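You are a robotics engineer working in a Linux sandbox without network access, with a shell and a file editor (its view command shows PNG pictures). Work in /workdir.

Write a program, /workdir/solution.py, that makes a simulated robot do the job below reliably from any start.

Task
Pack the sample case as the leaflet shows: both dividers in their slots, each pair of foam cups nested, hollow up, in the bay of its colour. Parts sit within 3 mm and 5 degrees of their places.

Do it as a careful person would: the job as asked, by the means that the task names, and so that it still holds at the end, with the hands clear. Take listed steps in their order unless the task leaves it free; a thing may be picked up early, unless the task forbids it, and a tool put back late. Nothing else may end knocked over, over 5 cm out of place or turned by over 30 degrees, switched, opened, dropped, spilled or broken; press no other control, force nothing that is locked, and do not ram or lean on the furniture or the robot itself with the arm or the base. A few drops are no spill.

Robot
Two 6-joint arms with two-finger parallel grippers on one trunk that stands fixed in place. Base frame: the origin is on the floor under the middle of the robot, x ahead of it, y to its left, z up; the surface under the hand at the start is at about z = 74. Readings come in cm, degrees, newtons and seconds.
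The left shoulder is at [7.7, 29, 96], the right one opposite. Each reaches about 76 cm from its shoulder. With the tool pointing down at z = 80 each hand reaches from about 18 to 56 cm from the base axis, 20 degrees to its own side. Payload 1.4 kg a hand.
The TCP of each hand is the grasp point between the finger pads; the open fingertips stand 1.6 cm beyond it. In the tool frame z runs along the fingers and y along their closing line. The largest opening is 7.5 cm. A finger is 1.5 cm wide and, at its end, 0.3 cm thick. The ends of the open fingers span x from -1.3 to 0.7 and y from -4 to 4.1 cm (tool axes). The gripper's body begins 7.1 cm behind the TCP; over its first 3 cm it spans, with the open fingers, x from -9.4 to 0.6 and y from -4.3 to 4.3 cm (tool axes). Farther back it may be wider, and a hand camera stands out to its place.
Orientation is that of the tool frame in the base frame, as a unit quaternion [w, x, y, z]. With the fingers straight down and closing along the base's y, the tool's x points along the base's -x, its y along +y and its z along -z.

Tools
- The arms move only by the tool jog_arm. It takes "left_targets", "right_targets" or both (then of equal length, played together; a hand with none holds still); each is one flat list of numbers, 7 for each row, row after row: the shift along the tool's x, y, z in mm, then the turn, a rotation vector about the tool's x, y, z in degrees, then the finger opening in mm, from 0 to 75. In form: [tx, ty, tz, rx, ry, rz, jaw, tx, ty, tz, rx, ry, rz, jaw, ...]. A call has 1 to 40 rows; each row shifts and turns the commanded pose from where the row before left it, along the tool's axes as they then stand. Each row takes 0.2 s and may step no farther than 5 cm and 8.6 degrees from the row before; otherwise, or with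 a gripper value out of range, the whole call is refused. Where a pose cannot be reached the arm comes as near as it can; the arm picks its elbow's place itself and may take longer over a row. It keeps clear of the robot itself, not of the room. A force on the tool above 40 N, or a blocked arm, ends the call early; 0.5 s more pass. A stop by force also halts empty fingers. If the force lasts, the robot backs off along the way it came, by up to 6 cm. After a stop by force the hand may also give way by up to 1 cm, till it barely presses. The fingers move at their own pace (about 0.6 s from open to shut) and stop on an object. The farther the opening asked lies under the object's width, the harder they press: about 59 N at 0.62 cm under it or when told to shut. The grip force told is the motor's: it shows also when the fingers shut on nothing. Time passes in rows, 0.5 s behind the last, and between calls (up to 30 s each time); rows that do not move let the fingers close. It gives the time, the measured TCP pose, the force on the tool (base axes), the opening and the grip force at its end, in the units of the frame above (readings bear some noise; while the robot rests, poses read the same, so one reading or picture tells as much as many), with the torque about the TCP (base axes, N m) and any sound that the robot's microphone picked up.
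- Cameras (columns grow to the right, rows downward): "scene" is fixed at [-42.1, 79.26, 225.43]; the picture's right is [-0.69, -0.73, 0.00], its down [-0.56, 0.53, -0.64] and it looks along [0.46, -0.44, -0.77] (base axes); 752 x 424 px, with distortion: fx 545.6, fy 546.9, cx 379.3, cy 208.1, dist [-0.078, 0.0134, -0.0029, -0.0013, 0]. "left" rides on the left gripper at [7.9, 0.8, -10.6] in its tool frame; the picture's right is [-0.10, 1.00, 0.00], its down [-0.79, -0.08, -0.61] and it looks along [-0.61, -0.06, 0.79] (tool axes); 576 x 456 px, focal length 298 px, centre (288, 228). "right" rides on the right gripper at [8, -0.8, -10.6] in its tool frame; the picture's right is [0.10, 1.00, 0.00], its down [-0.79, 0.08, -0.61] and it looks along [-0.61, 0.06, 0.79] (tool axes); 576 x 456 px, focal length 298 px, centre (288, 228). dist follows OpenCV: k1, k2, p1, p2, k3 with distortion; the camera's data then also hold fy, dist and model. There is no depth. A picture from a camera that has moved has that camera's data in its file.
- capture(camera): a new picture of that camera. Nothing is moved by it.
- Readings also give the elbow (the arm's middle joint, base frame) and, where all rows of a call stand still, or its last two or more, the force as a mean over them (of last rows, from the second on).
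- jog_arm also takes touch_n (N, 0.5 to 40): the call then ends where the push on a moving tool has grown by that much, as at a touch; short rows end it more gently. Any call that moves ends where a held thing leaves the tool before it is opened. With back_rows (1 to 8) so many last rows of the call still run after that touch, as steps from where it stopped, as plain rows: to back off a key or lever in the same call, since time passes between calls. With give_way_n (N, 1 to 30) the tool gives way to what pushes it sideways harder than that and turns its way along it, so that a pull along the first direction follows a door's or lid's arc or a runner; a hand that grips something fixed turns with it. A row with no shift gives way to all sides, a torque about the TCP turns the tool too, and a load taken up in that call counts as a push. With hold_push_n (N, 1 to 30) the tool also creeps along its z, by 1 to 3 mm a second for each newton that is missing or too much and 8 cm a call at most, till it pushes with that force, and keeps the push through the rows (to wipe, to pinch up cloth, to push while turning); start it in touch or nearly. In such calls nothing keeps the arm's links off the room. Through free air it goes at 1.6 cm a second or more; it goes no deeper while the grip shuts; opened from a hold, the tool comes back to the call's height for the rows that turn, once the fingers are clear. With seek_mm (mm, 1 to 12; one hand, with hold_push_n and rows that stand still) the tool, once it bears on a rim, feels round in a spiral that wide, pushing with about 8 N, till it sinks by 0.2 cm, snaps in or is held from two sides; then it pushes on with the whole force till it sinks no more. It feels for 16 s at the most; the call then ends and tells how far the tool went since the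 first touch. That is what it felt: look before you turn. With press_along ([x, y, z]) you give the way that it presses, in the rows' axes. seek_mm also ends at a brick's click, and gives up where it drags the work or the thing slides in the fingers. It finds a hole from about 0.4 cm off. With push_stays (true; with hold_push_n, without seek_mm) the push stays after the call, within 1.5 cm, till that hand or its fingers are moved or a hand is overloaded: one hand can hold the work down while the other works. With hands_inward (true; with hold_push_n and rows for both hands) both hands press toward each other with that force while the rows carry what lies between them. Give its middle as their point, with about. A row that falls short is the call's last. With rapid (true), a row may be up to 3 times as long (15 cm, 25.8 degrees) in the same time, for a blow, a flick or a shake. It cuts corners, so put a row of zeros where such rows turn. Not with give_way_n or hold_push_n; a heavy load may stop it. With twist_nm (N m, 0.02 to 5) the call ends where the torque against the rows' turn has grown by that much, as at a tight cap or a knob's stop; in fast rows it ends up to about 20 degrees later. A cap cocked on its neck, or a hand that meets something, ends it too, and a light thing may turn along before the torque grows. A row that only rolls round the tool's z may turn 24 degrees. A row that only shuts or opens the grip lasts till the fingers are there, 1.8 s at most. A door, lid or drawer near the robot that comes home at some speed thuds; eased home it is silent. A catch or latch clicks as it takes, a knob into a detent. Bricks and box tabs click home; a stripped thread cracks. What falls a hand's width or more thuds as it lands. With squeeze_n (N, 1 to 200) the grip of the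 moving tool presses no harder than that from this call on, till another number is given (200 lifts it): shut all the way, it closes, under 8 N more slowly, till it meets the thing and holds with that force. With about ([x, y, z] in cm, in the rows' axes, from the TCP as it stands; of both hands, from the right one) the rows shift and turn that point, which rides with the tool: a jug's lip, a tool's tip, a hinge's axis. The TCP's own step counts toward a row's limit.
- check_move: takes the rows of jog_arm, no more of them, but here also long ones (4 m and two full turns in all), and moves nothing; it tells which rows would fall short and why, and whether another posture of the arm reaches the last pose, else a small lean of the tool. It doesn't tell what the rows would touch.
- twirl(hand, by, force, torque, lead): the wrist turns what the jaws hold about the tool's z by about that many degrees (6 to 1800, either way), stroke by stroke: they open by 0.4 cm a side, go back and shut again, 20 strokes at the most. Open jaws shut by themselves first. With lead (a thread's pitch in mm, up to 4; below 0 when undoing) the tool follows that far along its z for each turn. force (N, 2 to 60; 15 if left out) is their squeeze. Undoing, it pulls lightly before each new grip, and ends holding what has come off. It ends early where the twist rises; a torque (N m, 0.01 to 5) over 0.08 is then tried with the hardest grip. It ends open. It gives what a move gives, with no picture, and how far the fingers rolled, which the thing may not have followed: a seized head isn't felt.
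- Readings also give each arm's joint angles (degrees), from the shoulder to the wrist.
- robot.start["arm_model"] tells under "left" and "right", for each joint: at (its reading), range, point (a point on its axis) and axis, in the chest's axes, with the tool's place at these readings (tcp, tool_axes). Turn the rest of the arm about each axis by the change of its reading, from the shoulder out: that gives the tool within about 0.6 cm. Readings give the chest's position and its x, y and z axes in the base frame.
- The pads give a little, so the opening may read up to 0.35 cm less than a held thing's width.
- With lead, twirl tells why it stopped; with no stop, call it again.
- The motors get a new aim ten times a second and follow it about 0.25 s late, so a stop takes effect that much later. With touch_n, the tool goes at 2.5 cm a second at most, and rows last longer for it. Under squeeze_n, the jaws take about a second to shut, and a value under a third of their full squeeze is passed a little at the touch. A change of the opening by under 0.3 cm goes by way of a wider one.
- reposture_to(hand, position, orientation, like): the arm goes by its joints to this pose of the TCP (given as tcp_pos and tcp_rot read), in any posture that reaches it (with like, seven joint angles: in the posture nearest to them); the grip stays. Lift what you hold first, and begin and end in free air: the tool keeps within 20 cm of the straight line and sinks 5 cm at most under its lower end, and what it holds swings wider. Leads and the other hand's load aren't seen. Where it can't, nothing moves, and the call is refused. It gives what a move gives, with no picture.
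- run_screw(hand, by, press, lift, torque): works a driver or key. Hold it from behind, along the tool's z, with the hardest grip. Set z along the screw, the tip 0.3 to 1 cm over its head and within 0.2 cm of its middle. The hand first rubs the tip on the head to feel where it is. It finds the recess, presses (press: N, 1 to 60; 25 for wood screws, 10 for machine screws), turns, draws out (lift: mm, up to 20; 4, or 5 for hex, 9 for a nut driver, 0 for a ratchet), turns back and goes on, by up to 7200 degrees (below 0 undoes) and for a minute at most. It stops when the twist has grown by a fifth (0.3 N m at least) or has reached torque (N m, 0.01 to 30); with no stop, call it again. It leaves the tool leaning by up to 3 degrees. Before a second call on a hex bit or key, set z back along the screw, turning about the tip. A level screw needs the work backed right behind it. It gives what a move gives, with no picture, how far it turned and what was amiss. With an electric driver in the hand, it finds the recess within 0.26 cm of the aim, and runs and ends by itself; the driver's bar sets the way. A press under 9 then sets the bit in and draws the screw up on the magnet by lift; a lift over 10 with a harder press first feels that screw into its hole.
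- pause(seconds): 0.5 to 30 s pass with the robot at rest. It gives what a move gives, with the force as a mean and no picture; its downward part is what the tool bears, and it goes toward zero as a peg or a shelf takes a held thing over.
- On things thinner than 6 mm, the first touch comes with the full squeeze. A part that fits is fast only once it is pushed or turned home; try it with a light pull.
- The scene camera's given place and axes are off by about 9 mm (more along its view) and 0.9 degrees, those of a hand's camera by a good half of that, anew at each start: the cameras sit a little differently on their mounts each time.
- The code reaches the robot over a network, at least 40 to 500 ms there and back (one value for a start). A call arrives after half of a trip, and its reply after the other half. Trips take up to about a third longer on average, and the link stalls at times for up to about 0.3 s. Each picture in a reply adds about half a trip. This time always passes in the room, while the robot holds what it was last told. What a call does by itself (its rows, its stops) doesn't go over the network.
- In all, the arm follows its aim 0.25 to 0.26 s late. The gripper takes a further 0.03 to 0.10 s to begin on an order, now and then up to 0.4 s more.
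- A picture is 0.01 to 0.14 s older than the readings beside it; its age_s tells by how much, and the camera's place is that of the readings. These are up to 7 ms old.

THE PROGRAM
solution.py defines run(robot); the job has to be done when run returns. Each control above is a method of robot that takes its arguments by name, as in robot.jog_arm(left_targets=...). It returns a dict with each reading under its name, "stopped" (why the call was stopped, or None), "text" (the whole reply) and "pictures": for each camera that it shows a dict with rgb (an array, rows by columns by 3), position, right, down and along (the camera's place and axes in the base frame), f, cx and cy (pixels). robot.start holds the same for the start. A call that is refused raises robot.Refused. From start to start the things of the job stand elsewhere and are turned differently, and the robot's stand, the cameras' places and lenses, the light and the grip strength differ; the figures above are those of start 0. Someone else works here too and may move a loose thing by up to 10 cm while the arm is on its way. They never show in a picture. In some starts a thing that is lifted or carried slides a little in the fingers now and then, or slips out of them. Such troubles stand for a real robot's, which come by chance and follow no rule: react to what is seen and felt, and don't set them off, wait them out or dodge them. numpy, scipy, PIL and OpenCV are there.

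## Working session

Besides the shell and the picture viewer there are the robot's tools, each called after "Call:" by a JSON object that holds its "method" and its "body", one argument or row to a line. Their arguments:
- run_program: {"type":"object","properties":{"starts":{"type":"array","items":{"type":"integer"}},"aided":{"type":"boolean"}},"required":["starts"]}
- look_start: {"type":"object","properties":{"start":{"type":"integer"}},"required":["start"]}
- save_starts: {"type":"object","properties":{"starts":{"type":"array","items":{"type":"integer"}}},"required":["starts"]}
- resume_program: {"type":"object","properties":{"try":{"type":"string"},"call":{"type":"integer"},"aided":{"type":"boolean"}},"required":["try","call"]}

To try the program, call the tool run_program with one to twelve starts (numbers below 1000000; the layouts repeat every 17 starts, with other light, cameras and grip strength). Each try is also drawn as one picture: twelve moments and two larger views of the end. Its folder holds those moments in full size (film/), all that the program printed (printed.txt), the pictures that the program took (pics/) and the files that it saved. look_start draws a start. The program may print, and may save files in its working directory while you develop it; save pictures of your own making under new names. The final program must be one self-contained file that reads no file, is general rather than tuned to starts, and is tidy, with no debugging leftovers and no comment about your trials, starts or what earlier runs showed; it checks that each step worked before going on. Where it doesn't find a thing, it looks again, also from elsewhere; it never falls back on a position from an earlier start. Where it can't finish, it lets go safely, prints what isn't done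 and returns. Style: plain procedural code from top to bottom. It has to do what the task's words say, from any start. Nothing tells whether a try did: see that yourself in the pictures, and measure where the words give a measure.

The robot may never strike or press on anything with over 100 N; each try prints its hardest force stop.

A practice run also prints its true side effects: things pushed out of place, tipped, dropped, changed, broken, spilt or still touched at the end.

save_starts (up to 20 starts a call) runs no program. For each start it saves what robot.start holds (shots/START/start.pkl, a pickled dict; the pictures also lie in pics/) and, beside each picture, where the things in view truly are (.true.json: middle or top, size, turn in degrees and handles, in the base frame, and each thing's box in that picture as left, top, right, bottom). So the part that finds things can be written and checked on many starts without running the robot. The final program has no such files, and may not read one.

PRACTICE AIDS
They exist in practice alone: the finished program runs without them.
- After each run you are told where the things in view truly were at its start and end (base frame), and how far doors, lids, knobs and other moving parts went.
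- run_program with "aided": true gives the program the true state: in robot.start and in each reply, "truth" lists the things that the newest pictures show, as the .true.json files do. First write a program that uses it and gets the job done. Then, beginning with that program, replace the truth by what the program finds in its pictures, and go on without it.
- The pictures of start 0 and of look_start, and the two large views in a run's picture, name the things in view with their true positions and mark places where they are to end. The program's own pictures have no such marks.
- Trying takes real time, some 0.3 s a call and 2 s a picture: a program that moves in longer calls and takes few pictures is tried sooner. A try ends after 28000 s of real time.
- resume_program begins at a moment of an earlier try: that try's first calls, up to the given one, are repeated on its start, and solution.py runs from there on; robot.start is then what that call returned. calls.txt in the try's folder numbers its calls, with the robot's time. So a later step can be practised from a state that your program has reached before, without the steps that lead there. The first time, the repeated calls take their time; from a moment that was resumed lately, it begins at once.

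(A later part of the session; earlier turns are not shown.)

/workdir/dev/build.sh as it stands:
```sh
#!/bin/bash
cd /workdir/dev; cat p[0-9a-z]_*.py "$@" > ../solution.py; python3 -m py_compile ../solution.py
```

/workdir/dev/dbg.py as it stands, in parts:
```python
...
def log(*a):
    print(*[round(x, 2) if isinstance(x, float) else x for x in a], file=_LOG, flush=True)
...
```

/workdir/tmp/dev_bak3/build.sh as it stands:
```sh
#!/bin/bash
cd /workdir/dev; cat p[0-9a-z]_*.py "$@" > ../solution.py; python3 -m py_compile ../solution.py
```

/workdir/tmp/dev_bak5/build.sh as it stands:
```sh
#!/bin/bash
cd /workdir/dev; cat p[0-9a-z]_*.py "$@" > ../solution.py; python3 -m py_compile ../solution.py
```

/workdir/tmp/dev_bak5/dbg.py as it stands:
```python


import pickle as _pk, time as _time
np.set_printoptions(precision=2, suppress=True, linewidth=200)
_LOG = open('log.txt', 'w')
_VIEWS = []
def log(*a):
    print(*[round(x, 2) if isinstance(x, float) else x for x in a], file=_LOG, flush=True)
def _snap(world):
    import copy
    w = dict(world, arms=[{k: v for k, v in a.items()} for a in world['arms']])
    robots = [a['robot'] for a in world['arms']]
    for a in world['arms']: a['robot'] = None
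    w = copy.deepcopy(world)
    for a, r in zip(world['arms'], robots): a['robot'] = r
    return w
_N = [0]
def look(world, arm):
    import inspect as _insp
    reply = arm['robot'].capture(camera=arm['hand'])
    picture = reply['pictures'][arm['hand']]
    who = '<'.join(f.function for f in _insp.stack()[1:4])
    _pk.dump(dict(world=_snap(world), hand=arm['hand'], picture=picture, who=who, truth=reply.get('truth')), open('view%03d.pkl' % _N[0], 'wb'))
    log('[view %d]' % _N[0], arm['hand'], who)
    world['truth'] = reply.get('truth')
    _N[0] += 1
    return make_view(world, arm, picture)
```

```bash
cd /workdir/dev; cat > t65.py <<'E'
# large in-hand slides after the first look
import glob,re,numpy as np
for f in sorted(glob.glob('../runs/01[789]_*/log.txt')):
    L=open(f).read().split('\n'); who=''
    for l in L:
        if l.startswith('[view'): who=l
        m=re.match(r'   held (\w+) \[(.*?)\] (\d+) ([\d.]+) (\w+)',l)
        if m and 'pick_up' not in who and m[5]=='True':
            v=np.array(m[2].split(),float)
            if np.linalg.norm(v[:3])>0.35 or np.linalg.norm(v[3:])>4: print(f[8:19],who[:50],m[1],v)
E
python3 t65.py
```

```text
017_start0/ [view 39] left sight_work<set_down<deliver yellow [ 0.38 -0.03  0.04 -0.01  0.12  0.11]
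017_start0/ [view 138] left sight_work<set_down<deliver black [ 0.17  0.02  0.08 -4.69  2.16  5.82]
017_start0/ [view 153] right sight_work<set_down<deliver pink [-0.21  0.02 -0.37  1.07  2.77 -0.91]
017_start0/ [view 245] right sight_work<steer<set_down beige [-0.3   0.41 -0.31  2.45  3.28 -0.28]
017_start0/ [view 254] right sight_work<set_down<deliver beige [-0.32  0.5  -0.26  3.29  3.29  0.91]
017_start0/ [view 263] left sight_work<set_down<deliver beige [-0.02  0.02 -0.04  4.1  -0.48  1.29]
017_start2/ [view 127] right sight_work<set_down<deliver white [ 0.2  -0.03  0.02  3.3   0.95 -3.02]
017_start20 [view 79] right sight_work<set_down<deliver pink [ 0.1   0.01  0.25 -3.28 -1.97  1.96]
017_start20 [view 96] left sight_work<set_down<deliver white [-0.24  0.03 -0.43 -1.06  2.87  1.19]
017_start27 [view 43] left sight_work<set_down<deliver yellow [-0.05  0.04  0.33  0.68  4.33 -0.01]
017_start5/ [view 26] right sight_work<set_down<deliver blue [-0.17  0.03  0.13 -2.29  5.13  0.54]
017_start7/ [view 66] right sight_work<set_down<deliver black [ 0.03 -0.11  0.53 -2.71  1.79  0.47]
018_start13 [view 161] left sight_work<steer<set_down black [ 0.18 -0.04  0.13 -4.01 -2.8   0.37]
018_start13 [view 169] left sight_work<set_down<deliver black [ 0.3   0.06  0.02 -0.09  0.85 -5.58]
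018_start22 [view 41] right sight_work<set_down<deliver yellow [-0.06  0.02 -0.19 -0.09  4.37 -0.24]
018_start8/ [view 25] left sight_work<set_down<deliver blue [ 0.09 -0.14  0.71  0.69  1.87 -0.26]
019_start18 [view 223] left sight_work<reseat<put_right black [-0.04 -0.15 -0.04 -4.27 -0.76  1.89]
```

```bash
cd /workdir/dev; ./build.sh dbg.py; python3 -m pyflakes ../solution.py 2>/dev/null | head; python3 -c "import ast;ast.parse(open('/workdir/solution.py').read())"
```

```text
(no output)
```

Call:
{"method": "run_program", "body": {
  "starts": [31,39,48,56,13,18,19,21,24,27,20,17],
  "aided": true
}}

```text
start 31: the program ran to its end; ended at 911 s after 675 calls; force stops 0; side effects: none; picture: runs/020_start31/film.png
truly, at the start (base frame, cm): slotted divider middle [21.2, 5.5, 77.0], turned -90.0 degrees; slotted divider middle [17.7, 5.5, 77.0], turned -90.0 degrees; foam cup middle [41.0, 25.5, 76.6], turned 150.0 degrees; foam cup middle [25.0, -14.5, 76.6], turned -10.0 degrees; foam cup middle [47.4, -33.4, 76.6], turned -78.0 degrees; foam cup middle [21.1, 48.2, 76.6], turned 12.0 degrees; foam cup middle [41.1, -17.1, 76.6], turned 96.0 degrees; foam cup middle [25.0, 25.5, 76.6], turned 84.0 degrees; foam cup middle [42.2, 41.6, 76.6], turned -37.0 degrees; sample case middle [36.0, 5.5, 77.3], turned -90.0 degrees; sample case board middle [32.0, 5.5, 75.1], turned -90.0 degrees; sample case leaflet middle [64.0, -3.2, 87.3], turned -80.0 degrees
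truly, at the end (base frame, cm): slotted divider middle [36.1, 5.5, 77.4], turned -90.0 degrees; slotted divider middle [36.1, 5.5, 77.4], turned 180.0 degrees; foam cup middle [41.8, 11.4, 77.6], turned 89.0 degrees; foam cup middle [41.9, 11.3, 77.0], turned -90.0 degrees; foam cup middle [41.8, -0.3, 77.0], turned -89.0 degrees; foam cup middle [41.9, -0.3, 77.6], turned -90.0 degrees; foam cup middle [30.2, 11.4, 77.6], turned 90.0 degrees; foam cup middle [30.2, 11.4, 77.0], turned 91.0 degrees; foam cup middle [30.3, -0.2, 77.0], turned -89.0 degrees; foam cup middle [30.3, -0.3, 77.7], turned 90.0 degrees; sample case middle [36.0, 5.5, 77.3], turned -90.0 degrees; sample case board middle [32.0, 5.5, 75.1], turned -90.0 degrees; sample case leaflet middle [64.0, -3.2, 87.3], turned -80.0 degrees
Trouble: the fingers did not shut on the black cup as they should
The case is packed.

start 39: the program ran to its end; ended at 3237 s after 2649 calls; force stops 0; side effects: none; picture: runs/020_start39/film.png
truly, at the start (base frame, cm): slotted divider middle [21.2, 5.5, 77.0], turned -90.0 degrees; slotted divider middle [17.7, 5.5, 77.0], turned -90.0 degrees; foam cup middle [39.0, 25.5, 76.6], turned -90.0 degrees; foam cup middle [25.0, -14.5, 76.6], turned -10.0 degrees; foam cup middle [42.1, -30.1, 76.6], turned 178.0 degrees; foam cup middle [22.8, 41.8, 76.6], turned -14.0 degrees; foam cup middle [39.7, -17.6, 76.6], turned 103.0 degrees; foam cup middle [25.0, 25.5, 76.6], turned 84.0 degrees; foam cup middle [46.4, 38.9, 76.6], turned 113.0 degrees; foam cup middle [20.3, -34.2, 76.6], turned -37.0 degrees; sample case middle [36.0, 5.5, 77.3], turned -90.0 degrees; sample case board middle [32.0, 5.5, 75.1], turned -90.0 degrees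; sample case leaflet middle [61.7, -4.0, 87.3], turned -95.0 degrees
truly, at the end (base frame, cm): slotted divider middle [36.0, 5.5, 77.4], turned -90.0 degrees; slotted divider middle [36.0, 5.5, 77.4], turned 0.0 degrees; foam cup middle [39.0, 25.5, 76.6], turned -90.0 degrees; foam cup middle [41.7, 11.3, 77.0], turned -90.0 degrees; foam cup middle [41.8, -0.4, 77.0], turned -90.0 degrees; foam cup middle [22.8, 41.8, 76.6], turned -14.0 degrees; foam cup middle [39.7, -17.6, 76.6], turned 103.0 degrees; foam cup middle [30.2, 11.4, 77.0], turned 91.0 degrees; foam cup middle [38.0, 43.4, 76.6], turned 91.0 degrees; foam cup middle [20.3, -34.2, 76.6], turned -37.0 degrees; sample case middle [36.0, 5.5, 77.3], turned -90.0 degrees; sample case board middle [32.0, 5.5, 75.1], turned -90.0 degrees
Trouble: the white cup has turned too far in the fingers
Stopped: the parts do not come to sit in their places. Not packed: black cup, pink cup, beige cup, white cup, white cup

start 48: the program ran to its end; ended at 2040 s after 1367 calls; force stops 0; side effects: none; picture: runs/020_start48/film.png
truly, at the start (base frame, cm): slotted divider middle [21.2, 5.5, 77.0], turned -90.0 degrees; slotted divider middle [17.7, 5.5, 77.0], turned -90.0 degrees; foam cup middle [41.0, 25.5, 76.6], turned 150.0 degrees; foam cup middle [25.0, -14.5, 76.6], turned -10.0 degrees; foam cup middle [47.4, -33.4, 76.6], turned -78.0 degrees; foam cup middle [21.1, 48.2, 76.6], turned 12.0 degrees; foam cup middle [41.1, -17.1, 76.6], turned 96.0 degrees; foam cup middle [25.0, 25.5, 76.6], turned 84.0 degrees; foam cup middle [42.2, 41.6, 76.6], turned -37.0 degrees; foam cup middle [21.5, -32.5, 76.6], turned 135.0 degrees; sample case middle [36.0, 5.5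, 77.3], turned -90.0 degrees; sample case board middle [32.0, 5.5, 75.1], turned -90.0 degrees; sample case leaflet middle [64.0, -3.2, 87.3], turned -80.0 degrees
truly, at the end (base frame, cm): slotted divider middle [36.1, 5.5, 77.4], turned -90.0 degrees; slotted divider middle [36.1, 5.5, 77.4], turned -180.0 degrees; foam cup middle [41.7, 11.4, 77.6], turned 90.0 degrees; foam cup middle [41.7, 11.4, 77.0], turned -90.0 degrees; foam cup middle [41.8, -0.2, 77.0], turned -88.0 degrees; foam cup middle [41.8, -0.2, 77.6], turned -89.0 degrees; foam cup middle [30.3, 11.4, 77.6], turned 91.0 degrees; foam cup middle [30.3, 11.4, 77.0], turned -89.0 degrees; foam cup middle [30.3, -0.2, 77.0], turned -89.0 degrees; foam cup middle [30.3, -0.2, 77.6], turned 91.0 degrees; sample case middle [36.0, 5.5, 77.3], turned -90.0 degrees; sample case board middle [32.0, 5.5, 75.1], turned -90.0 degrees; sample case leaflet middle [64.0, -3.2, 87.3], turned -80.0 degrees
Trouble: an arm did not get where it was sent (stopped in row 7 (left hand): the held thing left the tool; the commanded pose is now the measured one)
Trouble: the case is not where it was
Trouble: the case is not where it was
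Trouble: the black cup is not where it was
Trouble: the fingers did not shut on the black cup as they should
Trouble: the black cup is not where it was
Trouble: the black cup is not where it was
Trouble: the black cup is not where it was
Trouble: the black cup is not where it was
Trouble: the black cup is not where it was
Stopped: the black cup is not where it was. Not packed: black cup, black cup

start 56: the program ran to its end; ended at 2947 s after 2726 calls; force stops 0; side effects: none; picture: runs/020_start56/film.png
truly, at the start (base frame, cm): slotted divider middle [21.2, 5.5, 77.0], turned -90.0 degrees; slotted divider middle [17.7, 5.5, 77.0], turned -90.0 degrees; foam cup middle [39.0, 25.5, 76.6], turned -90.0 degrees; foam cup middle [25.0, -14.5, 76.6], turned -10.0 degrees; foam cup middle [42.1, -30.1, 76.6], turned 178.0 degrees; foam cup middle [22.8, 41.8, 76.6], turned -14.0 degrees; foam cup middle [39.7, -17.6, 76.6], turned 103.0 degrees; foam cup middle [25.0, 25.5, 76.6], turned 84.0 degrees; foam cup middle [46.4, 38.9, 76.6], turned 113.0 degrees; foam cup middle [20.3, -34.2, 76.6], turned -37.0 degrees; sample case middle [36.0, 5.5, 77.3], turned -90.0 degrees; sample case board middle [32.0, 5.5, 75.1], turned -90.0 degrees; sample case leaflet middle [61.7, -4.0, 87.3], turned -95.0 degrees
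truly, at the end (base frame, cm): slotted divider middle [36.0, 5.5, 77.4], turned -90.0 degrees; slotted divider middle [36.1, 5.5, 77.4], turned 0.0 degrees; foam cup middle [39.0, 25.5, 76.6], turned -90.0 degrees; foam cup middle [41.8, 11.3, 77.0], turned -90.0 degrees; foam cup middle [41.7, -0.4, 77.0], turned -90.0 degrees; foam cup middle [22.8, 41.8, 76.6], turned -14.0 degrees; foam cup middle [39.7, -17.6, 76.6], turned 103.0 degrees; foam cup middle [30.2, 11.2, 77.0], turned 91.0 degrees; foam cup middle [37.7, 43.1, 76.6], turned 93.0 degrees; foam cup middle [20.3, -34.2, 76.6], turned -37.0 degrees; sample case middle [36.0, 5.5, 77.3], turned -90.0 degrees; sample case board middle [32.0, 5.5, 75.1], turned -90.0 degrees
Trouble: the white cup has turned too far in the fingers
Stopped: the parts do not come to sit in their places. Not packed: black cup, pink cup, beige cup, white cup, white cup

start 13: the program ran to its end; ended at 973 s after 745 calls; force stops 0; side effects: none; picture: runs/020_start13/film.png
truly, at the start (base frame, cm): slotted divider middle [31.2, 5.5, 77.0], turned -90.0 degrees; slotted divider middle [27.7, 5.5, 77.0], turned -90.0 degrees; foam cup middle [49.0, 25.5, 76.6], turned -90.0 degrees; foam cup middle [35.0, -14.5, 76.6], turned -10.0 degrees; foam cup middle [54.8, -35.6, 76.6], turned 102.0 degrees; foam cup middle [29.4, 38.4, 76.6], turned 85.0 degrees; foam cup middle [49.0, -14.5, 76.6], turned 4.0 degrees; foam cup middle [35.0, 25.5, 76.6], turned 84.0 degrees; foam cup middle [54.1, 44.7, 76.6], turned -24.0 degrees; foam cup middle [39.8, -29.1, 76.6], turned -102.0 degrees; sample case board middle [42.0, 5.5, 75.1], turned -90.0 degrees; sample case middle [46.0, 5.5, 77.3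], turned -90.0 degrees
truly, at the end (base frame, cm): slotted divider middle [46.0, 5.5, 77.4], turned -90.0 degrees; slotted divider middle [46.0, 5.5, 77.4], turned 0.0 degrees; foam cup middle [51.9, 11.3, 77.6], turned -91.0 degrees; foam cup middle [51.8, 11.3, 77.0], turned 88.0 degrees; foam cup middle [51.8, -0.3, 77.0], turned 91.0 degrees; foam cup middle [51.7, -0.3, 77.6], turned -90.0 degrees; foam cup middle [40.3, 11.4, 77.0], turned 91.0 degrees; foam cup middle [40.3, 11.4, 77.6], turned 91.0 degrees; foam cup middle [40.2, -0.4, 77.0], turned -89.0 degrees; foam cup middle [40.3, -0.4, 77.6], turned -90.0 degrees; sample case middle [46.0, 5.5, 77.3], turned -90.0 degrees; sample case board middle [42.0, 5.5, 75.1], turned -90.0 degrees; sample case leaflet middle [75.9, 6.9, 87.3], turned -101.0 degrees
Trouble: the beige cup is not where it was
The case is packed.

start 18: the program ran to its end; ended at 731 s after 624 calls; force stops 0; side effects: none; picture: runs/020_start18/film.png
truly, at the start (base frame, cm): slotted divider middle [26.2, -9.5, 77.0], turned -90.0 degrees; slotted divider middle [22.7, -9.5, 77.0], turned -90.0 degrees; foam cup middle [44.0, 10.5, 76.6], turned -90.0 degrees; foam cup middle [28.8, -36.2, 76.6], turned -57.0 degrees; foam cup middle [47.6, -47.2, 76.6], turned -154.0 degrees; foam cup middle [28.2, 25.6, 76.6], turned -144.0 degrees; foam cup middle [44.0, -29.5, 76.6], turned 4.0 degrees; foam cup middle [30.0, 10.5, 76.6], turned 84.0 degrees; foam cup middle [47.2, 29.9, 76.6], turned -157.0 degrees; foam cup middle [28.6, -53.6, 76.3], turned 158.0 degrees; sample case board middle [37.0, -9.5, 75.1], turned -90.0 degrees; sample case middle [41.0, -9.5, 77.3], turned -90.0 degrees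; sample case leaflet middle [70.0, -16.1, 87.3], turned -86.0 degrees
truly, at the end (base frame, cm): slotted divider middle [40.9, -9.6, 77.4], turned -90.0 degrees; slotted divider middle [41.0, -9.5, 77.4], turned -180.0 degrees; foam cup middle [46.8, -3.8, 77.0], turned -90.0 degrees; foam cup middle [46.8, -3.7, 77.6], turned 90.0 degrees; foam cup middle [46.8, -15.3, 77.0], turned -90.0 degrees; foam cup middle [46.8, -15.3, 77.6], turned -90.0 degrees; foam cup middle [35.2, -3.7, 77.0], turned 89.0 degrees; foam cup middle [35.2, -3.7, 77.6], turned 90.0 degrees; foam cup middle [35.2, -15.3, 77.0], turned 90.0 degrees; foam cup middle [35.2, -15.2, 77.6], turned -90.0 degrees; sample case middle [41.0, -9.5, 77.3], turned -90.0 degrees; sample case board middle [37.0, -9.5, 75.1], turned -90.0 degrees; sample case leaflet middle [70.0, -16.1, 87.3], turned -86.0 degrees
The case is packed.

start 19: the program ran to its end; ended at 787 s after 542 calls; force stops 0; side effects: none; picture: runs/020_start19/film.png
truly, at the start (base frame, cm): slotted divider middle [26.2, 10.5, 77.0], turned -90.0 degrees; slotted divider middle [22.7, 10.5, 77.0], turned -90.0 degrees; foam cup middle [44.0, 30.5, 76.6], turned -90.0 degrees; foam cup middle [30.0, -9.5, 76.6], turned -10.0 degrees; foam cup middle [48.8, -28.0, 76.6], turned 171.0 degrees; foam cup middle [26.3, 47.9, 76.6], turned 20.0 degrees; foam cup middle [50.1, -14.9, 76.6], turned -172.0 degrees; foam cup middle [28.3, 32.9, 76.6], turned 156.0 degrees; foam cup middle [47.4, 46.6, 76.6], turned -155.0 degrees; foam cup middle [28.7, -31.9, 76.6], turned -169.0 degrees; sample case middle [41.0, 10.5, 77.3], turned -90.0 degrees; sample case board middle [37.0, 10.5, 75.1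], turned -90.0 degrees; sample case leaflet middle [70.1, 3.4, 87.3], turned -83.0 degrees
truly, at the end (base frame, cm): slotted divider middle [41.0, 10.5, 77.4], turned -90.0 degrees; slotted divider middle [41.1, 10.5, 77.4], turned 0.0 degrees; foam cup middle [46.8, 16.2, 77.6], turned -90.0 degrees; foam cup middle [46.8, 16.2, 77.0], turned -90.0 degrees; foam cup middle [46.9, 4.7, 77.6], turned -91.0 degrees; foam cup middle [46.9, 4.7, 77.0], turned -91.0 degrees; foam cup middle [35.3, 16.4, 77.6], turned 90.0 degrees; foam cup middle [35.2, 4.8, 77.6], turned -90.0 degrees; sample case middle [41.0, 10.5, 77.3], turned -90.0 degrees; sample case board middle [37.0, 10.5, 75.1], turned -90.0 degrees; sample case leaflet middle [70.1, 3.4, 87.3], turned -83.0 degrees
The case is packed.

start 21: the program ran to its end; ended at 1006 s after 710 calls; force stops 0; side effects: none; picture: runs/020_start21/film.png
truly, at the start (base frame, cm): slotted divider middle [31.2, 5.5, 77.0], turned -90.0 degrees; slotted divider middle [27.7, 5.5, 77.0], turned -90.0 degrees; foam cup middle [49.0, 25.5, 76.6], turned -90.0 degrees; foam cup middle [35.0, -14.5, 76.6], turned -10.0 degrees; foam cup middle [52.7, -29.7, 76.6], turned -120.0 degrees; foam cup middle [28.1, 41.4, 76.6], turned -78.0 degrees; foam cup middle [49.0, -14.5, 76.6], turned 4.0 degrees; foam cup middle [31.8, 28.8, 76.6], turned -2.0 degrees; foam cup middle [51.6, 38.3, 76.6], turned -160.0 degrees; foam cup middle [35.0, -28.0, 76.6], turned 131.0 degrees; sample case board middle [42.0, 5.5, 75.1], turned -90.0 degrees; sample case middle [46.0, 5.5, 77.3], turned -90.0 degrees
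truly, at the end (base frame, cm): slotted divider middle [46.0, 5.4, 77.4], turned -90.0 degrees; slotted divider middle [46.1, 5.5, 77.4], turned 0.0 degrees; foam cup middle [51.8, 11.3, 77.7], turned -90.0 degrees; foam cup middle [51.7, 11.2, 77.0], turned 89.0 degrees; foam cup middle [51.8, -0.3, 77.0], turned -89.0 degrees; foam cup middle [51.8, -0.3, 77.6], turned 90.0 degrees; foam cup middle [40.1, 11.3, 77.0], turned 90.0 degrees; foam cup middle [40.2, 11.3, 77.6], turned 90.0 degrees; foam cup middle [40.2, -0.2, 77.0], turned 91.0 degrees; foam cup middle [40.1, -0.3, 77.6], turned -90.0 degrees; sample case middle [46.0, 5.5, 77.3], turned -90.0 degrees; sample case board middle [42.0, 5.5, 75.1], turned -90.0 degrees; sample case leaflet middle [70.4, 11.5, 87.3], turned -88.0 degrees
Trouble: the case is not where it was
Trouble: the fingers did not shut on the beige cup as they should
Trouble: the case is not where it was
Trouble: the case is not where it was
The case is packed.

start 24: the program ran to its end; ended at 864 s after 607 calls; force stops 0; side effects: none; picture: runs/020_start24/film.png
truly, at the start (base frame, cm): slotted divider middle [26.2, 5.5, 77.0], turned -90.0 degrees; slotted divider middle [22.7, 5.5, 77.0], turned -90.0 degrees; foam cup middle [45.2, 29.0, 76.6], turned -37.0 degrees; foam cup middle [30.0, -14.5, 76.6], turned -10.0 degrees; foam cup middle [48.4, -34.8, 76.6], turned 95.0 degrees; foam cup middle [28.7, 40.7, 76.6], turned 141.0 degrees; foam cup middle [47.2, -15.4, 76.6], turned -1.0 degrees; foam cup middle [30.0, 25.5, 76.6], turned 84.0 degrees; foam cup middle [48.7, 43.2, 76.6], turned 9.0 degrees; foam cup middle [22.4, -27.5, 76.6], turned -173.0 degrees; sample case middle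 [41.0, 5.5, 77.3], turned -90.0 degrees; sample case board middle [37.0, 5.5, 75.1], turned -90.0 degrees; sample case leaflet middle [70.0, 3.6, 87.3], turned -79.0 degrees
truly, at the end (base frame, cm): slotted divider middle [41.1, 5.5, 77.4], turned -90.0 degrees; slotted divider middle [41.0, 5.5, 77.4], turned 0.0 degrees; foam cup middle [46.7, 11.2, 77.0], turned -91.0 degrees; foam cup middle [46.7, 11.3, 77.6], turned -91.0 degrees; foam cup middle [46.7, -0.2, 77.0], turned 89.0 degrees; foam cup middle [46.7, -0.3, 77.6], turned -90.0 degrees; foam cup middle [35.2, 11.3, 77.0], turned 89.0 degrees; foam cup middle [35.3, 11.3, 77.6], turned 90.0 degrees; foam cup middle [35.2, -0.2, 77.7], turned 88.0 degrees; sample case middle [41.0, 5.5, 77.3], turned -90.0 degrees; sample case board middle [37.0, 5.5, 75.1], turned -90.0 degrees; sample case leaflet middle [70.0, 3.6, 87.3], turned -79.0 degrees
The case is packed.

start 27: the program ran to its end; ended at 1767 s after 1184 calls; force stops 0; side effects: none; picture: runs/020_start27/film.png
truly, at the start (base frame, cm): slotted divider middle [26.2, -9.5, 77.0], turned -90.0 degrees; slotted divider middle [22.7, -9.5, 77.0], turned -90.0 degrees; foam cup middle [44.0, 10.5, 76.6], turned -90.0 degrees; foam cup middle [35.7, -30.6, 76.6], turned -110.0 degrees; foam cup middle [44.6, -49.5, 76.6], turned 12.0 degrees; foam cup middle [26.9, 30.7, 76.6], turned 43.0 degrees; foam cup middle [49.3, -31.3, 76.6], turned 6.0 degrees; foam cup middle [27.5, 11.3, 76.6], turned -151.0 degrees; foam cup middle [46.3, 24.0, 76.6], turned 47.0 degrees; foam cup middle [29.4, -53.5, 76.4], turned -103.0 degrees; sample case middle [41.0, -9.5, 77.3], turned -90.0 degrees; sample case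 board middle [37.0, -9.5, 75.1], turned -90.0 degrees; sample case leaflet middle [71.3, -9.1, 87.3], turned -74.0 degrees
truly, at the end (base frame, cm): slotted divider middle [41.0, -9.5, 77.4], turned -90.0 degrees; slotted divider middle [41.0, -9.6, 77.4], turned 180.0 degrees; foam cup middle [46.8, -3.7, 77.0], turned -89.0 degrees; foam cup middle [46.7, -3.7, 77.6], turned -90.0 degrees; foam cup middle [46.7, -15.2, 77.0], turned -90.0 degrees; foam cup middle [46.9, -15.2, 77.7], turned -90.0 degrees; foam cup middle [35.3, -3.9, 77.7], turned 91.0 degrees; foam cup middle [35.2, -3.7, 77.0], turned 90.0 degrees; foam cup middle [35.3, -15.4, 77.0], turned -90.0 degrees; foam cup middle [35.3, -15.4, 77.6], turned -90.0 degrees; sample case middle [41.0, -9.5, 77.3], turned -90.0 degrees; sample case board middle [37.0, -9.5, 75.1], turned -90.0 degrees; sample case leaflet middle [71.3, -9.1, 87.3], turned -74.0 degrees
Trouble: the beige cup is not where it was
Trouble: an arm did not get where it was sent (stopped in row 8 (right hand): the held thing left the tool; the commanded pose is now the measured one)
Trouble: the pink cup does not get down to its place
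Trouble: the pink cup does not get down to its place
Trouble: the pink cup does not get down to its place
Trouble: the pink cup is not in the fingers
Trouble: the fingers did not shut on the pink cup as they should
Trouble: the pink cup is not where it was
The case is packed.

start 20: the program ran to its end; ended at 1071 s after 692 calls; force stops 0; side effects: none; picture: runs/020_start20/film.png
truly, at the start (base frame, cm): slotted divider middle [36.2, 10.5, 77.0], turned -90.0 degrees; slotted divider middle [32.7, 10.5, 77.0], turned -90.0 degrees; foam cup middle [54.0, 30.5, 76.6], turned -90.0 degrees; foam cup middle [40.0, -9.5, 76.6], turned -10.0 degrees; foam cup middle [56.7, -31.5, 76.6], turned 46.0 degrees; foam cup middle [35.0, 50.1, 76.6], turned -153.0 degrees; foam cup middle [54.0, -9.5, 76.6], turned 4.0 degrees; foam cup middle [40.0, 30.5, 76.6], turned 84.0 degrees; foam cup middle [50.8, 52.6, 76.6], turned -84.0 degrees; foam cup middle [40.4, -27.6, 76.6], turned 89.0 degrees; sample case board middle [47.0, 10.5, 75.1], turned -90.0 degrees; sample case middle [51.0, 10.5, 77.3], turned -90.0 degrees
truly, at the end (base frame, cm): slotted divider middle [51.0, 10.5, 77.4], turned -90.0 degrees; slotted divider middle [51.0, 10.5, 77.4], turned 0.0 degrees; foam cup middle [56.8, 16.4, 77.0], turned -90.0 degrees; foam cup middle [56.8, 16.3, 77.6], turned -90.0 degrees; foam cup middle [56.8, 4.7, 77.0], turned 90.0 degrees; foam cup middle [56.8, 4.7, 77.6], turned 90.0 degrees; foam cup middle [45.2, 16.3, 77.6], turned 89.0 degrees; foam cup middle [45.1, 16.2, 77.0], turned 90.0 degrees; foam cup middle [45.3, 4.7, 77.0], turned -90.0 degrees; foam cup middle [45.3, 4.7, 77.6], turned 89.0 degrees; sample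 case middle [51.0, 10.5, 77.3], turned -90.0 degrees; sample case board middle [47.0, 10.5, 75.1], turned -90.0 degrees; sample case leaflet middle [75.7, 21.1, 87.3], turned -89.0 degrees
Trouble: the beige cup is not where it was
Trouble: the black cup has turned too far in the fingers
The case is packed.

start 17: the program ran to its end; ended at 990 s after 580 calls; force stops 0; side effects: none; picture: runs/020_start17/film.png
truly, at the start (base frame, cm): slotted divider middle [31.2, -4.5, 77.0], turned -90.0 degrees; slotted divider middle [27.7, -4.5, 77.0], turned -90.0 degrees; foam cup middle [49.1, 20.0, 76.6], turned 113.0 degrees; foam cup middle [33.1, -23.6, 76.6], turned 96.0 degrees; foam cup middle [52.4, -46.6, 76.6], turned -177.0 degrees; foam cup middle [34.4, 39.7, 76.3], turned 89.0 degrees; foam cup middle [49.0, -24.5, 76.6], turned 4.0 degrees; foam cup middle [28.3, 22.9, 76.6], turned -103.0 degrees; foam cup middle [52.3, 36.9, 76.6], turned -85.0 degrees; foam cup middle [32.1, -38.7, 76.6], turned -110.0 degrees; sample case board middle [42.0, -4.5, 75.1], turned -90.0 degrees; sample case middle [46.0, -4.5, 77.3], turned -90.0 degrees
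truly, at the end (base frame, cm): slotted divider middle [46.0, -4.3, 77.4], turned -90.0 degrees; slotted divider middle [45.9, -4.4, 77.4], turned -180.0 degrees; foam cup middle [51.7, 1.3, 77.0], turned 90.0 degrees; foam cup middle [51.8, 1.4, 77.6], turned 90.0 degrees; foam cup middle [51.9, -10.3, 77.6], turned -90.0 degrees; foam cup middle [51.8, -10.2, 77.0], turned -89.0 degrees; foam cup middle [40.3, 1.3, 77.6], turned 89.0 degrees; foam cup middle [40.2, 1.3, 77.0], turned -91.0 degrees; foam cup middle [40.1, -10.2, 77.0], turned -90.0 degrees; foam cup middle [40.2, -10.3, 77.6], turned -90.0 degrees; sample case middle [46.0, -4.5, 77.3], turned -90.0 degrees; sample case board middle [42.0, -4.5, 75.1], turned -90.0 degrees; sample case leaflet middle [75.1, -13.5, 87.3], turned -87.0 degrees
The case is packed.
```

```bash
cd /workdir/dev; grep -n "move white" ../runs/020_start39/log.txt | head -5; awk '/move white/{c++} c>=1 && c<=3' ../runs/020_start39/log.txt | cut -c1-210 | head -90
```

```text
298:move white cup left 1.85 2.0
320:move white cup left 1.85 2.0
342:move white cup left 1.85 2.0
364:move white cup left 1.85 2.0
386:move white cup left 1.85 2.0
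move white cup left 1.85 2.0
[view 91] left sight_resting<grasp<pick_up
   resting white [-0.1   0.02 -0.11 -0.19 -0.12 -0.54] 147 0.97 True
[view 92] left sight_resting<grasp<pick_up
   resting white [ 0.05 -0.13 -0.06  0.    0.08 -0.18] 137 0.96 True
   at grip [ 0.03  0.12 -0.05  0.04 -0.08  0.24] 0.19
[view 93] left pick_up<take<next_step
   held white [ 0.2   0.08 -0.07  1.8   1.61 -7.44] 118 0.94 True 1 width 0.19
   deliver [inf inf]
   deliver [ inf 1.46 0.   0.    inf  inf  inf  inf 0.06  inf  inf  inf  inf  inf 1.05 1.46 0.    inf  inf  inf  inf  inf  inf  inf]
[view 94] left sight_work<set_down<deliver
   held white [ 0.03 -0.05 -0.02 -0.11 -0.02 -0.06] 108 0.86 True 1 width 0.19
[view 95] left sight_work<steer<set_down
   held white [ 0.06  0.03  0.01 -0.23 -0.25 -0.3 ] 109 0.87 True 1 width 0.19
   at 5.45 miss 0.18 [-0.12 -0.05  0.01  0.2   0.28  0.64] tool [-0.08 -0.08  0.06  0.04  0.16  0.23]
[view 96] left sight_work<steer<lower_cup
   held white [-0.1  -0.02  0.    0.26  0.36  0.35] 111 0.89 True 1 width 0.19
   at 0.7 miss 0.09 [ 0.01 -0.04 -0.06 -0.24 -0.1  -0.63] tool [-0.04 -0.05 -0.09 -0.02 -0.01 -0.13]
[view 97] left sight_work<steer<lower_cup
   held white [ 0.04  0.01 -0.01 -0.06 -0.03 -0.03] 111 0.89 True 1 width 0.19
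   at 0 miss 0.14 [-0.01 -0.08  0.1  -0.22 -0.05 -0.58] tool [ 0.05  0.01  0.09 -0.24 -0.1  -0.63]
   release [ 0.01 -0.02  0.09 -0.22 -0.05 -0.58] lift 0.18 gap 3.0 az [-0.78  0.63]
move white cup left 1.85 2.0
[view 98] left sight_resting<grasp<pick_up
   resting white [-0.05 -0.01  0.17  0.05 -0.03 -0.41] 130 0.86 True
[view 99] left sight_resting<grasp<pick_up
   resting white [ 0.08 -0.16 -0.   -0.01  0.01 -0.33] 127 0.88 True
   at grip [-0.01  0.01  0.04  0.15  0.02  0.24] 0.25
[view 100] left pick_up<take<next_step
   held white [ 0.05 -0.    0.02  1.22  0.81 -6.54] 105 0.85 True 1 width 0.27
   deliver [inf inf]
   deliver [ inf 1.99 0.   0.    inf  inf  inf  inf 0.12  inf  inf  inf  inf  inf 1.13 1.68 0.    inf  inf  inf  inf  inf  inf  inf]
[view 101] left sight_work<set_down<deliver
   held white [ 0.07  0.   -0.   -0.02 -0.13 -0.09] 108 0.86 True 1 width 0.27
[view 102] left sight_work<steer<set_down
   held white [-0.02  0.    0.   -0.13  0.06 -0.23] 108 0.86 True 1 width 0.27
   at 5.45 miss 0.09 [-0.06 -0.01 -0.07  0.39  0.12 -0.07] tool [-0.06 -0.05 -0.04  0.43 -0.07 -0.25]
[view 103] left sight_work<steer<lower_cup
   held white [-0.07 -0.01  0.02  0.22  0.7   0.73] 105 0.85 True 1 width 0.27
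   at 0.7 miss 0.17 [-0.03  0.09 -0.09 -0.11  0.35 -0.88] tool [-0.02  0.11 -0.06  0.15  0.31  0.11]
[view 104] left sight_work<steer<lower_cup
   held white [-0.03  0.03 -0.04 -0.09 -0.15 -0.12] 112 0.9 True 1 width 0.27
   at 0 miss 0.08 [-0.05  0.05  0.02  0.1  -0.08 -0.1 ] tool [-0.03 -0.   -0.01 -0.02 -0.09 -0.28]
   release [-0.05  0.05  0.02  0.1  -0.08 -0.1 ] lift 0.18 gap 2.99 az [-0.8  0.6]
move white cup left 1.85 2.0
[view 105] left sight_resting<grasp<pick_up
   resting white [-0.08  0.17  0.16  0.04 -0.07  0.15] 138 0.9 True
[view 106] left sight_resting<grasp<pick_up
   resting white [ 0.03 -0.16  0.    0.02  0.06 -0.3 ] 129 0.91 True
   at grip [ 0.03  0.14  0.08 -0.01 -0.12  0.33] 0.3
[view 107] left pick_up<take<next_step
   held white [-0.04 -0.   -0.08  0.41  0.42 -5.78] 107 0.88 True 1 width 0.3
   deliver [inf inf]
   deliver [ inf  inf 0.   0.    inf  inf  inf  inf 0.18  inf  inf  inf  inf  inf 1.21 1.85 0.    inf  inf  inf  inf  inf  inf  inf]
[view 108] left sight_work<set_down<deliver
   held white [ 0.    0.02 -0.02  0.04  0.06 -0.01] 110 0.9 True 1 width 0.3
[view 109] left sight_work<steer<set_down
   held white [ 0.02  0.02 -0.   -0.06 -0.02 -0.  ] 111 0.91 True 1 width 0.3
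   at 5.45 miss 0.09 [ 0.03  0.07 -0.07  0.41 -0.08  0.04] tool [ 0.05  0.03 -0.04  0.36 -0.11  0.02]
[view 110] left sight_work<steer<lower_cup
   held white [-0.02  0.03  0.01 -0.01  0.22 -0.05] 106 0.87 True 1 width 0.3
   at 0.7 miss 0.07 [-0.01  0.   -0.1  -0.16  0.12 -0.08] tool [ 0.   -0.01 -0.07 -0.   -0.03 -0.02]
[view 111] left sight_work<steer<lower_cup
   held white [ 0.02 -0.    0.05 -0.09  0.09  0.01] 109 0.89 True 1 width 0.3
   at 0 miss 0.08 [ 0.03 -0.06  0.04 -0.07  0.04 -0.09] tool [ 0.03 -0.02  0.08 -0.07 -0.08 -0.04]
   release [ 0.04 -0.05  0.04 -0.07  0.04 -0.09] lift 0.18 gap 3.0 az [-0.81  0.59]
```

```bash
cd /workdir/dev; grep -n "TROUBLE\|^move\|INSPECT.*black\|noticed black" ../runs/020_start48/log.txt | cut -c1-170 | head -120
```

```text
34:   noticed black 5 [ 25.03 -14.45  -0.22] 0.02
49:   noticed black 5 [41.14 26.15  0.26] 0.02
53:   noticed black 0.34 [ 25.04 -14.43   0.12] 0.02
55:   noticed black 0.18 [ 25.04 -14.56  -0.01] 0.0
59:move blue divider right 1.78 1.5
122:move blue divider left 0.0 1.5
181:move yellow divider right 9.28 1.5
239:move black cup right 1.15 2.0
283:INSPECT black cup 0 True [0.13] [ 0.05  0.11 -0.01 -0.06 -0.09 -0.6 ]
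284:move pink cup right 1.15 2.0
321:move beige cup left 1.25 2.0
330:TROUBLE an arm did not get where it was sent (stopped in row 7 (left hand): the held thing left the tool; the commanded pose is now the measured one)
338:INSPECT black cup 0 True [0.16] [ 0.19  0.12 -0.16  0.03 -1.89 -0.59]
343:   noticed black 0.71 [40.84 25.73 -0.14] 0.02
347:   noticed black 0.7 [40.93 25.58  0.19] 0.01
356:move beige cup left 0.05 2.0
378:move beige cup left 2.07 2.0
407:move white cup left 1.15 2.0
444:move black cup left 0.68 2.0
458:TROUBLE the case is not where it was
466:INSPECT black cup 0 True [0.16] [ 0.1   0.12 -0.07 -0.4  -0.6  -1.  ]
477:TROUBLE the case is not where it was
485:INSPECT unseen black cup
495:INSPECT black cup 0 False [0.57] [ 0.45  0.2   0.68 -0.8  -4.96  0.79]
498:move black cup left 3.97 0.85
501:TROUBLE the black cup is not where it was
522:INSPECT black cup 0 False [0.59] [ 0.46  0.21  0.7  -0.71 -5.23  0.72]
523:move black cup right 3.07 0.85
529:TROUBLE the fingers did not shut on the black cup as they should
546:INSPECT unseen black cup
550:INSPECT unseen black cup
554:INSPECT unseen black cup
558:INSPECT unseen black cup
562:INSPECT unseen black cup
566:INSPECT unseen black cup
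571:   noticed black 5 [41.8  12.09  0.98] 0.01
580:   noticed black 0.33 [41.93 12.21  1.01] 0.03
602:   noticed black 0.24 [41.74 11.98  0.91] 0.02
616:INSPECT unseen black cup
620:INSPECT unseen black cup
624:INSPECT unseen black cup
629:   noticed black 5 [41.79 12.12  0.98] 0.01
633:INSPECT unseen black cup
637:INSPECT unseen black cup
641:INSPECT unseen black cup
646:   noticed black 5 [41.8  12.08  1.03] 0.02
650:INSPECT black cup 0 False [0.69] [ -0.01   0.62   0.61  -1.35  -1.44 -13.63]
651:move black cup right 4.53 2.0
662:INSPECT unseen black cup
666:INSPECT black cup 0 False [1.42] [ -1.11  -1.63   0.1  -12.85   3.68 -14.66]
681:move black cup left 0.99 0.85
684:TROUBLE the black cup is not where it was
701:INSPECT unseen black cup
705:INSPECT unseen black cup
709:INSPECT unseen black cup
718:   noticed black 5 [40.8   9.87  0.57] 12.8
723:INSPECT unseen black cup
727:INSPECT unseen black cup
731:INSPECT unseen black cup
740:   noticed black 5 [40.81  9.83  0.52] 13.67
745:INSPECT unseen black cup
749:INSPECT unseen black cup
753:INSPECT unseen black cup
769:   noticed black 0.36 [ 36.83 -32.02   0.11] 0.01
770:   noticed black 5 [40.72 10.28  0.3 ] 16.19
774:INSPECT unseen black cup
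778:INSPECT unseen black cup
782:INSPECT unseen black cup
792:   noticed black 5 [40.79  9.81  0.51] 13.91
796:INSPECT unseen black cup
800:INSPECT unseen black cup
804:INSPECT unseen black cup
814:   noticed black 5 [40.76  9.72  0.45] 14.79
818:INSPECT unseen black cup
822:INSPECT unseen black cup
826:INSPECT unseen black cup
835:   noticed black 5 [40.77  9.84  0.52] 13.18
840:INSPECT black cup 0 False [1.45] [ -1.18  -1.65   0.17 -12.84   4.64 -15.41]
841:move black cup right 3.91 0.85
873:INSPECT black cup 0 True [0.07] [-0.05  0.05 -0.02  0.15 -0.21 -0.12]
874:move black cup right 0.77 2.0
918:INSPECT black cup 1 True [0.03 0.09 0.1 ] [-0.07  0.05 -0.08  0.29 -0.33 -0.25]
919:move pink cup left 0.17 2.0
948:move beige cup right 0.29 2.0
981:move white cup right 1.28 2.0
1017:INSPECT unseen black cup
1027:INSPECT black cup 0 False [0.3] [ -0.05  -1.52   0.98 -39.8   -1.04  -0.19]
1053:move black cup right 3.0 2.0
1056:TROUBLE the black cup is not where it was
1072:INSPECT black cup 0 False [0.31] [ -0.04  -1.19   0.77 -31.08  -1.26  -0.27]
1073:move black cup left 3.18 2.0
1076:TROUBLE the black cup is not where it was
1092:INSPECT black cup 0 False [0.27] [ -0.09  -1.36   0.82 -35.05  -0.17  -0.08]
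1093:move black cup right 3.3 2.0
1096:TROUBLE the black cup is not where it was
1116:INSPECT unseen black cup
1120:INSPECT unseen black cup
1124:INSPECT unseen black cup
1126:   noticed black 5 [41.8  11.53  0.76] 0.0
1130:INSPECT black cup 0 False [0.31] [ -0.07  -1.52   0.99 -39.84  -0.61  -0.09]
1131:move black cup left 5.27 2.0
1134:TROUBLE the black cup is not where it was
```

```bash
cd /workdir/dev; sed -n '444,566p' ../runs/020_start48/log.txt | cut -c1-170 | grep -v "divider"; echo ......; sed -n '1005,1060p' ../runs/020_start48/log.txt | cut -c1-170 | grep -v divider
```

```text
move black cup left 0.68 2.0
[view 134] left sight_resting<grasp<pick_up
   resting black [ 0.12  0.12 -0.18  0.35  0.36  0.16] 104 0.76 True
[view 135] left sight_resting<grasp<pick_up
   resting black [ 0.04  0.17 -0.05  0.06 -0.05  0.17] 102 0.74 True
   at grip [-0.02 -0.   -0.02 -0.21  0.16 -0.03] 0.19
[view 136] left pick_up<take<next_step
   held black [-0.09 -0.07  0.06 -6.01 -1.13 -5.12] 97 0.75 True 7 width 0.19
   deliver [ 1. inf]
[view 137] left sight_work<set_down<deliver
   case [-0.09 -0.02 -0.05 -0.24 -0.11  0.02] 177 0.69 0.56 6
   held black [-0.08  0.09 -0.02  3.99  0.55  0.12] 87 0.7 True 12 width 0.21
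[view 138] left sight_work<steer<set_down
   case [-0.01  0.05 -0.05  0.06  0.13  0.06] 133 0.56 0.36 6
TROUBLE the case is not where it was
[view 139] right look_at<find_case<review
   case [ 0.01  0.02 -0.03 -0.    0.08 -0.04] 382 0.92 0.75 1
   measured black cup [(np.int64(141), np.float64(0.9))]
INSPECT black cup 0 True [0.16] [ 0.1   0.12 -0.07 -0.4  -0.6  -1.  ]
   measured pink cup [(np.int64(133), np.float64(0.9))]
INSPECT pink cup 0 True [0.09] [-0.04  0.07  0.01 -0.16 -0.01  1.45]
   measured beige cup [(np.int64(111), np.float64(1.0))]
INSPECT beige cup 0 True [0.14] [ 0.12  0.09 -0.03 -0.02 -0.18  0.52]
   measured white cup [(np.int64(134), np.float64(1.0))]
INSPECT white cup 0 True [0.08] [ 0.06  0.01 -0.05 -0.52  0.04  0.71]
   noticed beige 0.17 [ 41.52 -17.01  -0.09] 0.01
   deliver [1.13  inf]
[view 140] left sight_work<set_down<deliver
   case [-0.13 -0.15 -0.06  0.16 -0.03 -0.26] 140 0.6 0.44 6
TROUBLE the case is not where it was
[view 141] left look_at<find_case<review
   case [-0.04  0.03 -0.01  0.06 -0.13  0.06] 351 0.9 0.86 1
   measured black cup []
INSPECT unseen black cup
   measured pink cup [(np.int64(120), np.float64(1.0))]
INSPECT pink cup 0 True [0.08] [-0.01  0.04  0.05 -0.69 -0.37  1.61]
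   measured beige cup [(np.int64(146), np.float64(0.97))]
INSPECT beige cup 0 True [0.19] [ 0.19  0.08  0.15  0.38 -0.32  0.4 ]
   measured white cup [(np.int64(132), np.float64(0.95))]
INSPECT white cup 0 True [0.13] [ 0.12  0.03  0.12 -0.53 -0.07  0.92]
[view 142] left look_at<inspect_closely<review
   case [ 0.11 -0.01  0.05 -0.06 -0.09  0.17] 366 0.91 0.87 1
   measured black cup [(np.int64(94), np.float64(0.72)), (np.int64(95), np.float64(0.73))]
INSPECT black cup 0 False [0.57] [ 0.45  0.2   0.68 -0.8  -4.96  0.79]
   noticed white 1.4 [ 22.23 -32.     0.33] 0.02
   noticed beige 0.28 [ 41.42 -16.86   0.01] 0.0
move black cup left 3.97 0.85
[view 143] left sight_resting<grasp<pick_up
   resting black [-0.05 -0.14  0.01  0.83  0.68 -0.3 ] 86 0.67 False
TROUBLE the black cup is not where it was
[view 144] left look_at<find_case<review
   case [-0.12 -0.01 -0.06  0.12  0.49  0.05] 299 0.72 0.55 6
   measured pink cup [(np.int64(147), np.float64(0.97))]
INSPECT pink cup 0 True [0.14] [-0.1   0.07  0.2  -0.62 -0.14  1.28]
   measured beige cup [(np.int64(133), np.float64(0.99))]
INSPECT beige cup 0 True [0.16] [0.1  0.15 0.01 0.84 0.11 0.47]
   measured white cup [(np.int64(110), np.float64(1.0))]
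INSPECT white cup 0 True [0.07] [ 0.03  0.01  0.09 -1.3  -0.12  0.61]
[view 145] left look_at<inspect_closely<review
   case [-0.19  0.04  0.1  -0.21  0.2  -0.24] 237 0.62 0.6 6
   noticed beige 0.14 [ 41.47 -16.94  -0.01] 0.01
[view 146] left look_at<inspect_closely<next_step
   case [ 0.23 -0.   -0.04  0.1  -0.57  0.13] 301 0.86 0.78 1
   measured black cup [(np.int64(94), np.float64(0.7))]
INSPECT black cup 0 False [0.59] [ 0.46  0.21  0.7  -0.71 -5.23  0.72]
move black cup right 3.07 0.85
[view 147] right sight_resting<grasp<pick_up
   resting black [-0.04  0.03  0.    0.95  0.85  0.09] 92 0.94 True
[view 148] right sight_resting<grasp<pick_up
   resting black [ 0.1  -0.15  0.06 -0.11  0.06 -0.24] 90 0.91 True
   at grip [-0.01 -0.07  0.08 -0.14 -0.09  0.03] 0.0
TROUBLE the fingers did not shut on the black cup as they should
[view 149] left look_at<find_case<review
   case [-0.06 -0.1  -0.09  0.07  0.37 -0.12] 291 0.75 0.61 6
   measured pink cup [(np.int64(146), np.float64(0.97))]
INSPECT pink cup 0 True [0.18] [-0.13  0.09  0.24 -0.57 -0.09  1.38]
   measured beige cup [(np.int64(123), np.float64(1.0))]
INSPECT beige cup 0 True [0.13] [ 0.07  0.16  0.01  1.17 -0.    0.6 ]
   measured white cup [(np.int64(107), np.float64(1.0))]
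INSPECT white cup 0 True [0.05] [ 0.01 -0.02  0.05 -1.64 -0.1   0.68]
   noticed beige 0.16 [ 41.37 -17.01  -0.03] 0.01
[view 150] left look_at<inspect_closely<next_step
   case [ 0.04  0.07  0.08 -0.03 -0.4   0.07] 294 0.86 0.76 1
   measured black cup []
INSPECT unseen black cup
[view 151] left look_at<inspect_closely<next_step
   case [ 0.07  0.15  0.06 -0.06  0.22 -0.05] 228 0.91 0.86 1
   measured black cup []
INSPECT unseen black cup
[view 152] left look_at<inspect_closely<next_step
   case [-0.17 -0.06 -0.02  0.04 -0.06  0.2 ] 210 0.92 0.81 1
   measured black cup []
INSPECT unseen black cup
[view 153] left look_at<inspect_closely<next_step
   case [ 0.01 -0.19 -0.02  0.04 -0.15 -0.39] 293 0.84 0.78 1
   measured black cup []
INSPECT unseen black cup
[view 154] left look_at<inspect_closely<next_step
   case [ 0.12  0.28 -0.01 -0.03  0.44  0.27] 257 0.89 0.88 1
   measured black cup []
INSPECT unseen black cup
[view 155] left look_at<inspect_closely<next_step
   case [-0.12 -0.1   0.07 -0.17 -0.22  0.22] 208 0.96 0.9 1
   measured black cup []
INSPECT unseen black cup
......
   release [-0.04 -0.03 -0.11  0.16  0.21 -0.06] lift 0.28 gap 0.6 az [ 0.63 -0.78]
[view 285] right release<set_down<deliver
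   case [ 0.07 -0.1   0.01  0.04  0.09 -0.12] 218 0.84 0.76 1
   measured white cup [(np.int64(111), np.float64(1.0))]
INSPECT white cup 1 True [0.07 0.13 0.12] [ 0.05  0.12 -0.16  0.03 -0.22  0.68]
[view 286] left look_at<find_case<review
   case [-0.02  0.1  -0.15  0.08  0.31  0.14] 300 0.72 0.53 6
   measured black cup []
INSPECT unseen black cup
   measured pink cup [(np.int64(135), np.float64(0.99))]
INSPECT pink cup 1 True [0.09 0.17 0.2 ] [-0.13  0.07  0.14 -0.67 -0.12  0.84]
   measured beige cup [(np.int64(134), np.float64(1.0))]
INSPECT beige cup 1 True [0.12 0.16 0.14] [ 0.09  0.15 -0.08  0.7   0.22  0.52]
   measured white cup [(np.int64(111), np.float64(1.0))]
INSPECT white cup 1 True [-0.03  0.06  0.15] [ 0.02  0.01  0.01 -1.41 -0.25  0.49]
[view 287] left look_at<inspect_closely<review
   case [ 0.04  0.04  0.06 -0.11 -0.33 -0.08] 304 0.85 0.74 1
   measured black cup [(np.int64(94), np.float64(0.71))]
INSPECT black cup 0 False [0.3] [ -0.05  -1.52   0.98 -39.8   -1.04  -0.19]
[view 288] left look_at<survey<next_step
[view 289] left look_at<survey<next_step
[view 290] left look_at<survey<next_step
[view 291] left look_at<survey<next_step
[view 292] left look_at<survey<next_step
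[view 293] right look_at<survey<next_step
[view 294] right look_at<survey<next_step
[view 295] left look_at<survey<next_step
[view 296] left look_at<survey<next_step
[view 297] right look_at<survey<next_step
[view 298] right look_at<survey<next_step
[view 299] left look_at<survey<next_step
[view 300] left look_at<survey<next_step
[view 301] left look_at<survey<next_step
[view 302] left look_at<survey<next_step
[view 303] left look_at<survey<next_step
[view 304] right look_at<survey<next_step
[view 305] right look_at<survey<next_step
[view 306] left look_at<survey<next_step
[view 307] left look_at<survey<next_step
[view 308] right look_at<survey<next_step
   CHECK right hand would fall short: row 7 (row 7: the arm would meet the robot's body; short by 1.1 cm and 0.0 degrees; no clear posture reaches the last pos [-46.68 -3
   CHECK right hand would fall short: row 7 (row 7: the arm would meet the robot's body; short by 1.2 cm and 2.0 degrees; no clear posture reaches the last pos [-46.68 -3
   CHECK right hand would fall short: row 8 (row 8: the arm would meet the robot's body; short by 1.1 cm and 2.0 degrees; no clear posture reaches the last pos [-46.68 -3
[view 309] right look_at<survey<next_step
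move black cup right 3.0 2.0
[view 310] right sight_resting<grasp<pick_up
   resting black [ 0.09 -0.15  0.24 -1.71  0.15  0.31] 47 0.36 False
TROUBLE the black cup is not where it was
[view 311] left look_at<find_case<review
   case [-0.05 -0.09 -0.06  0.1   0.28 -0.16] 299 0.73 0.55 6
```

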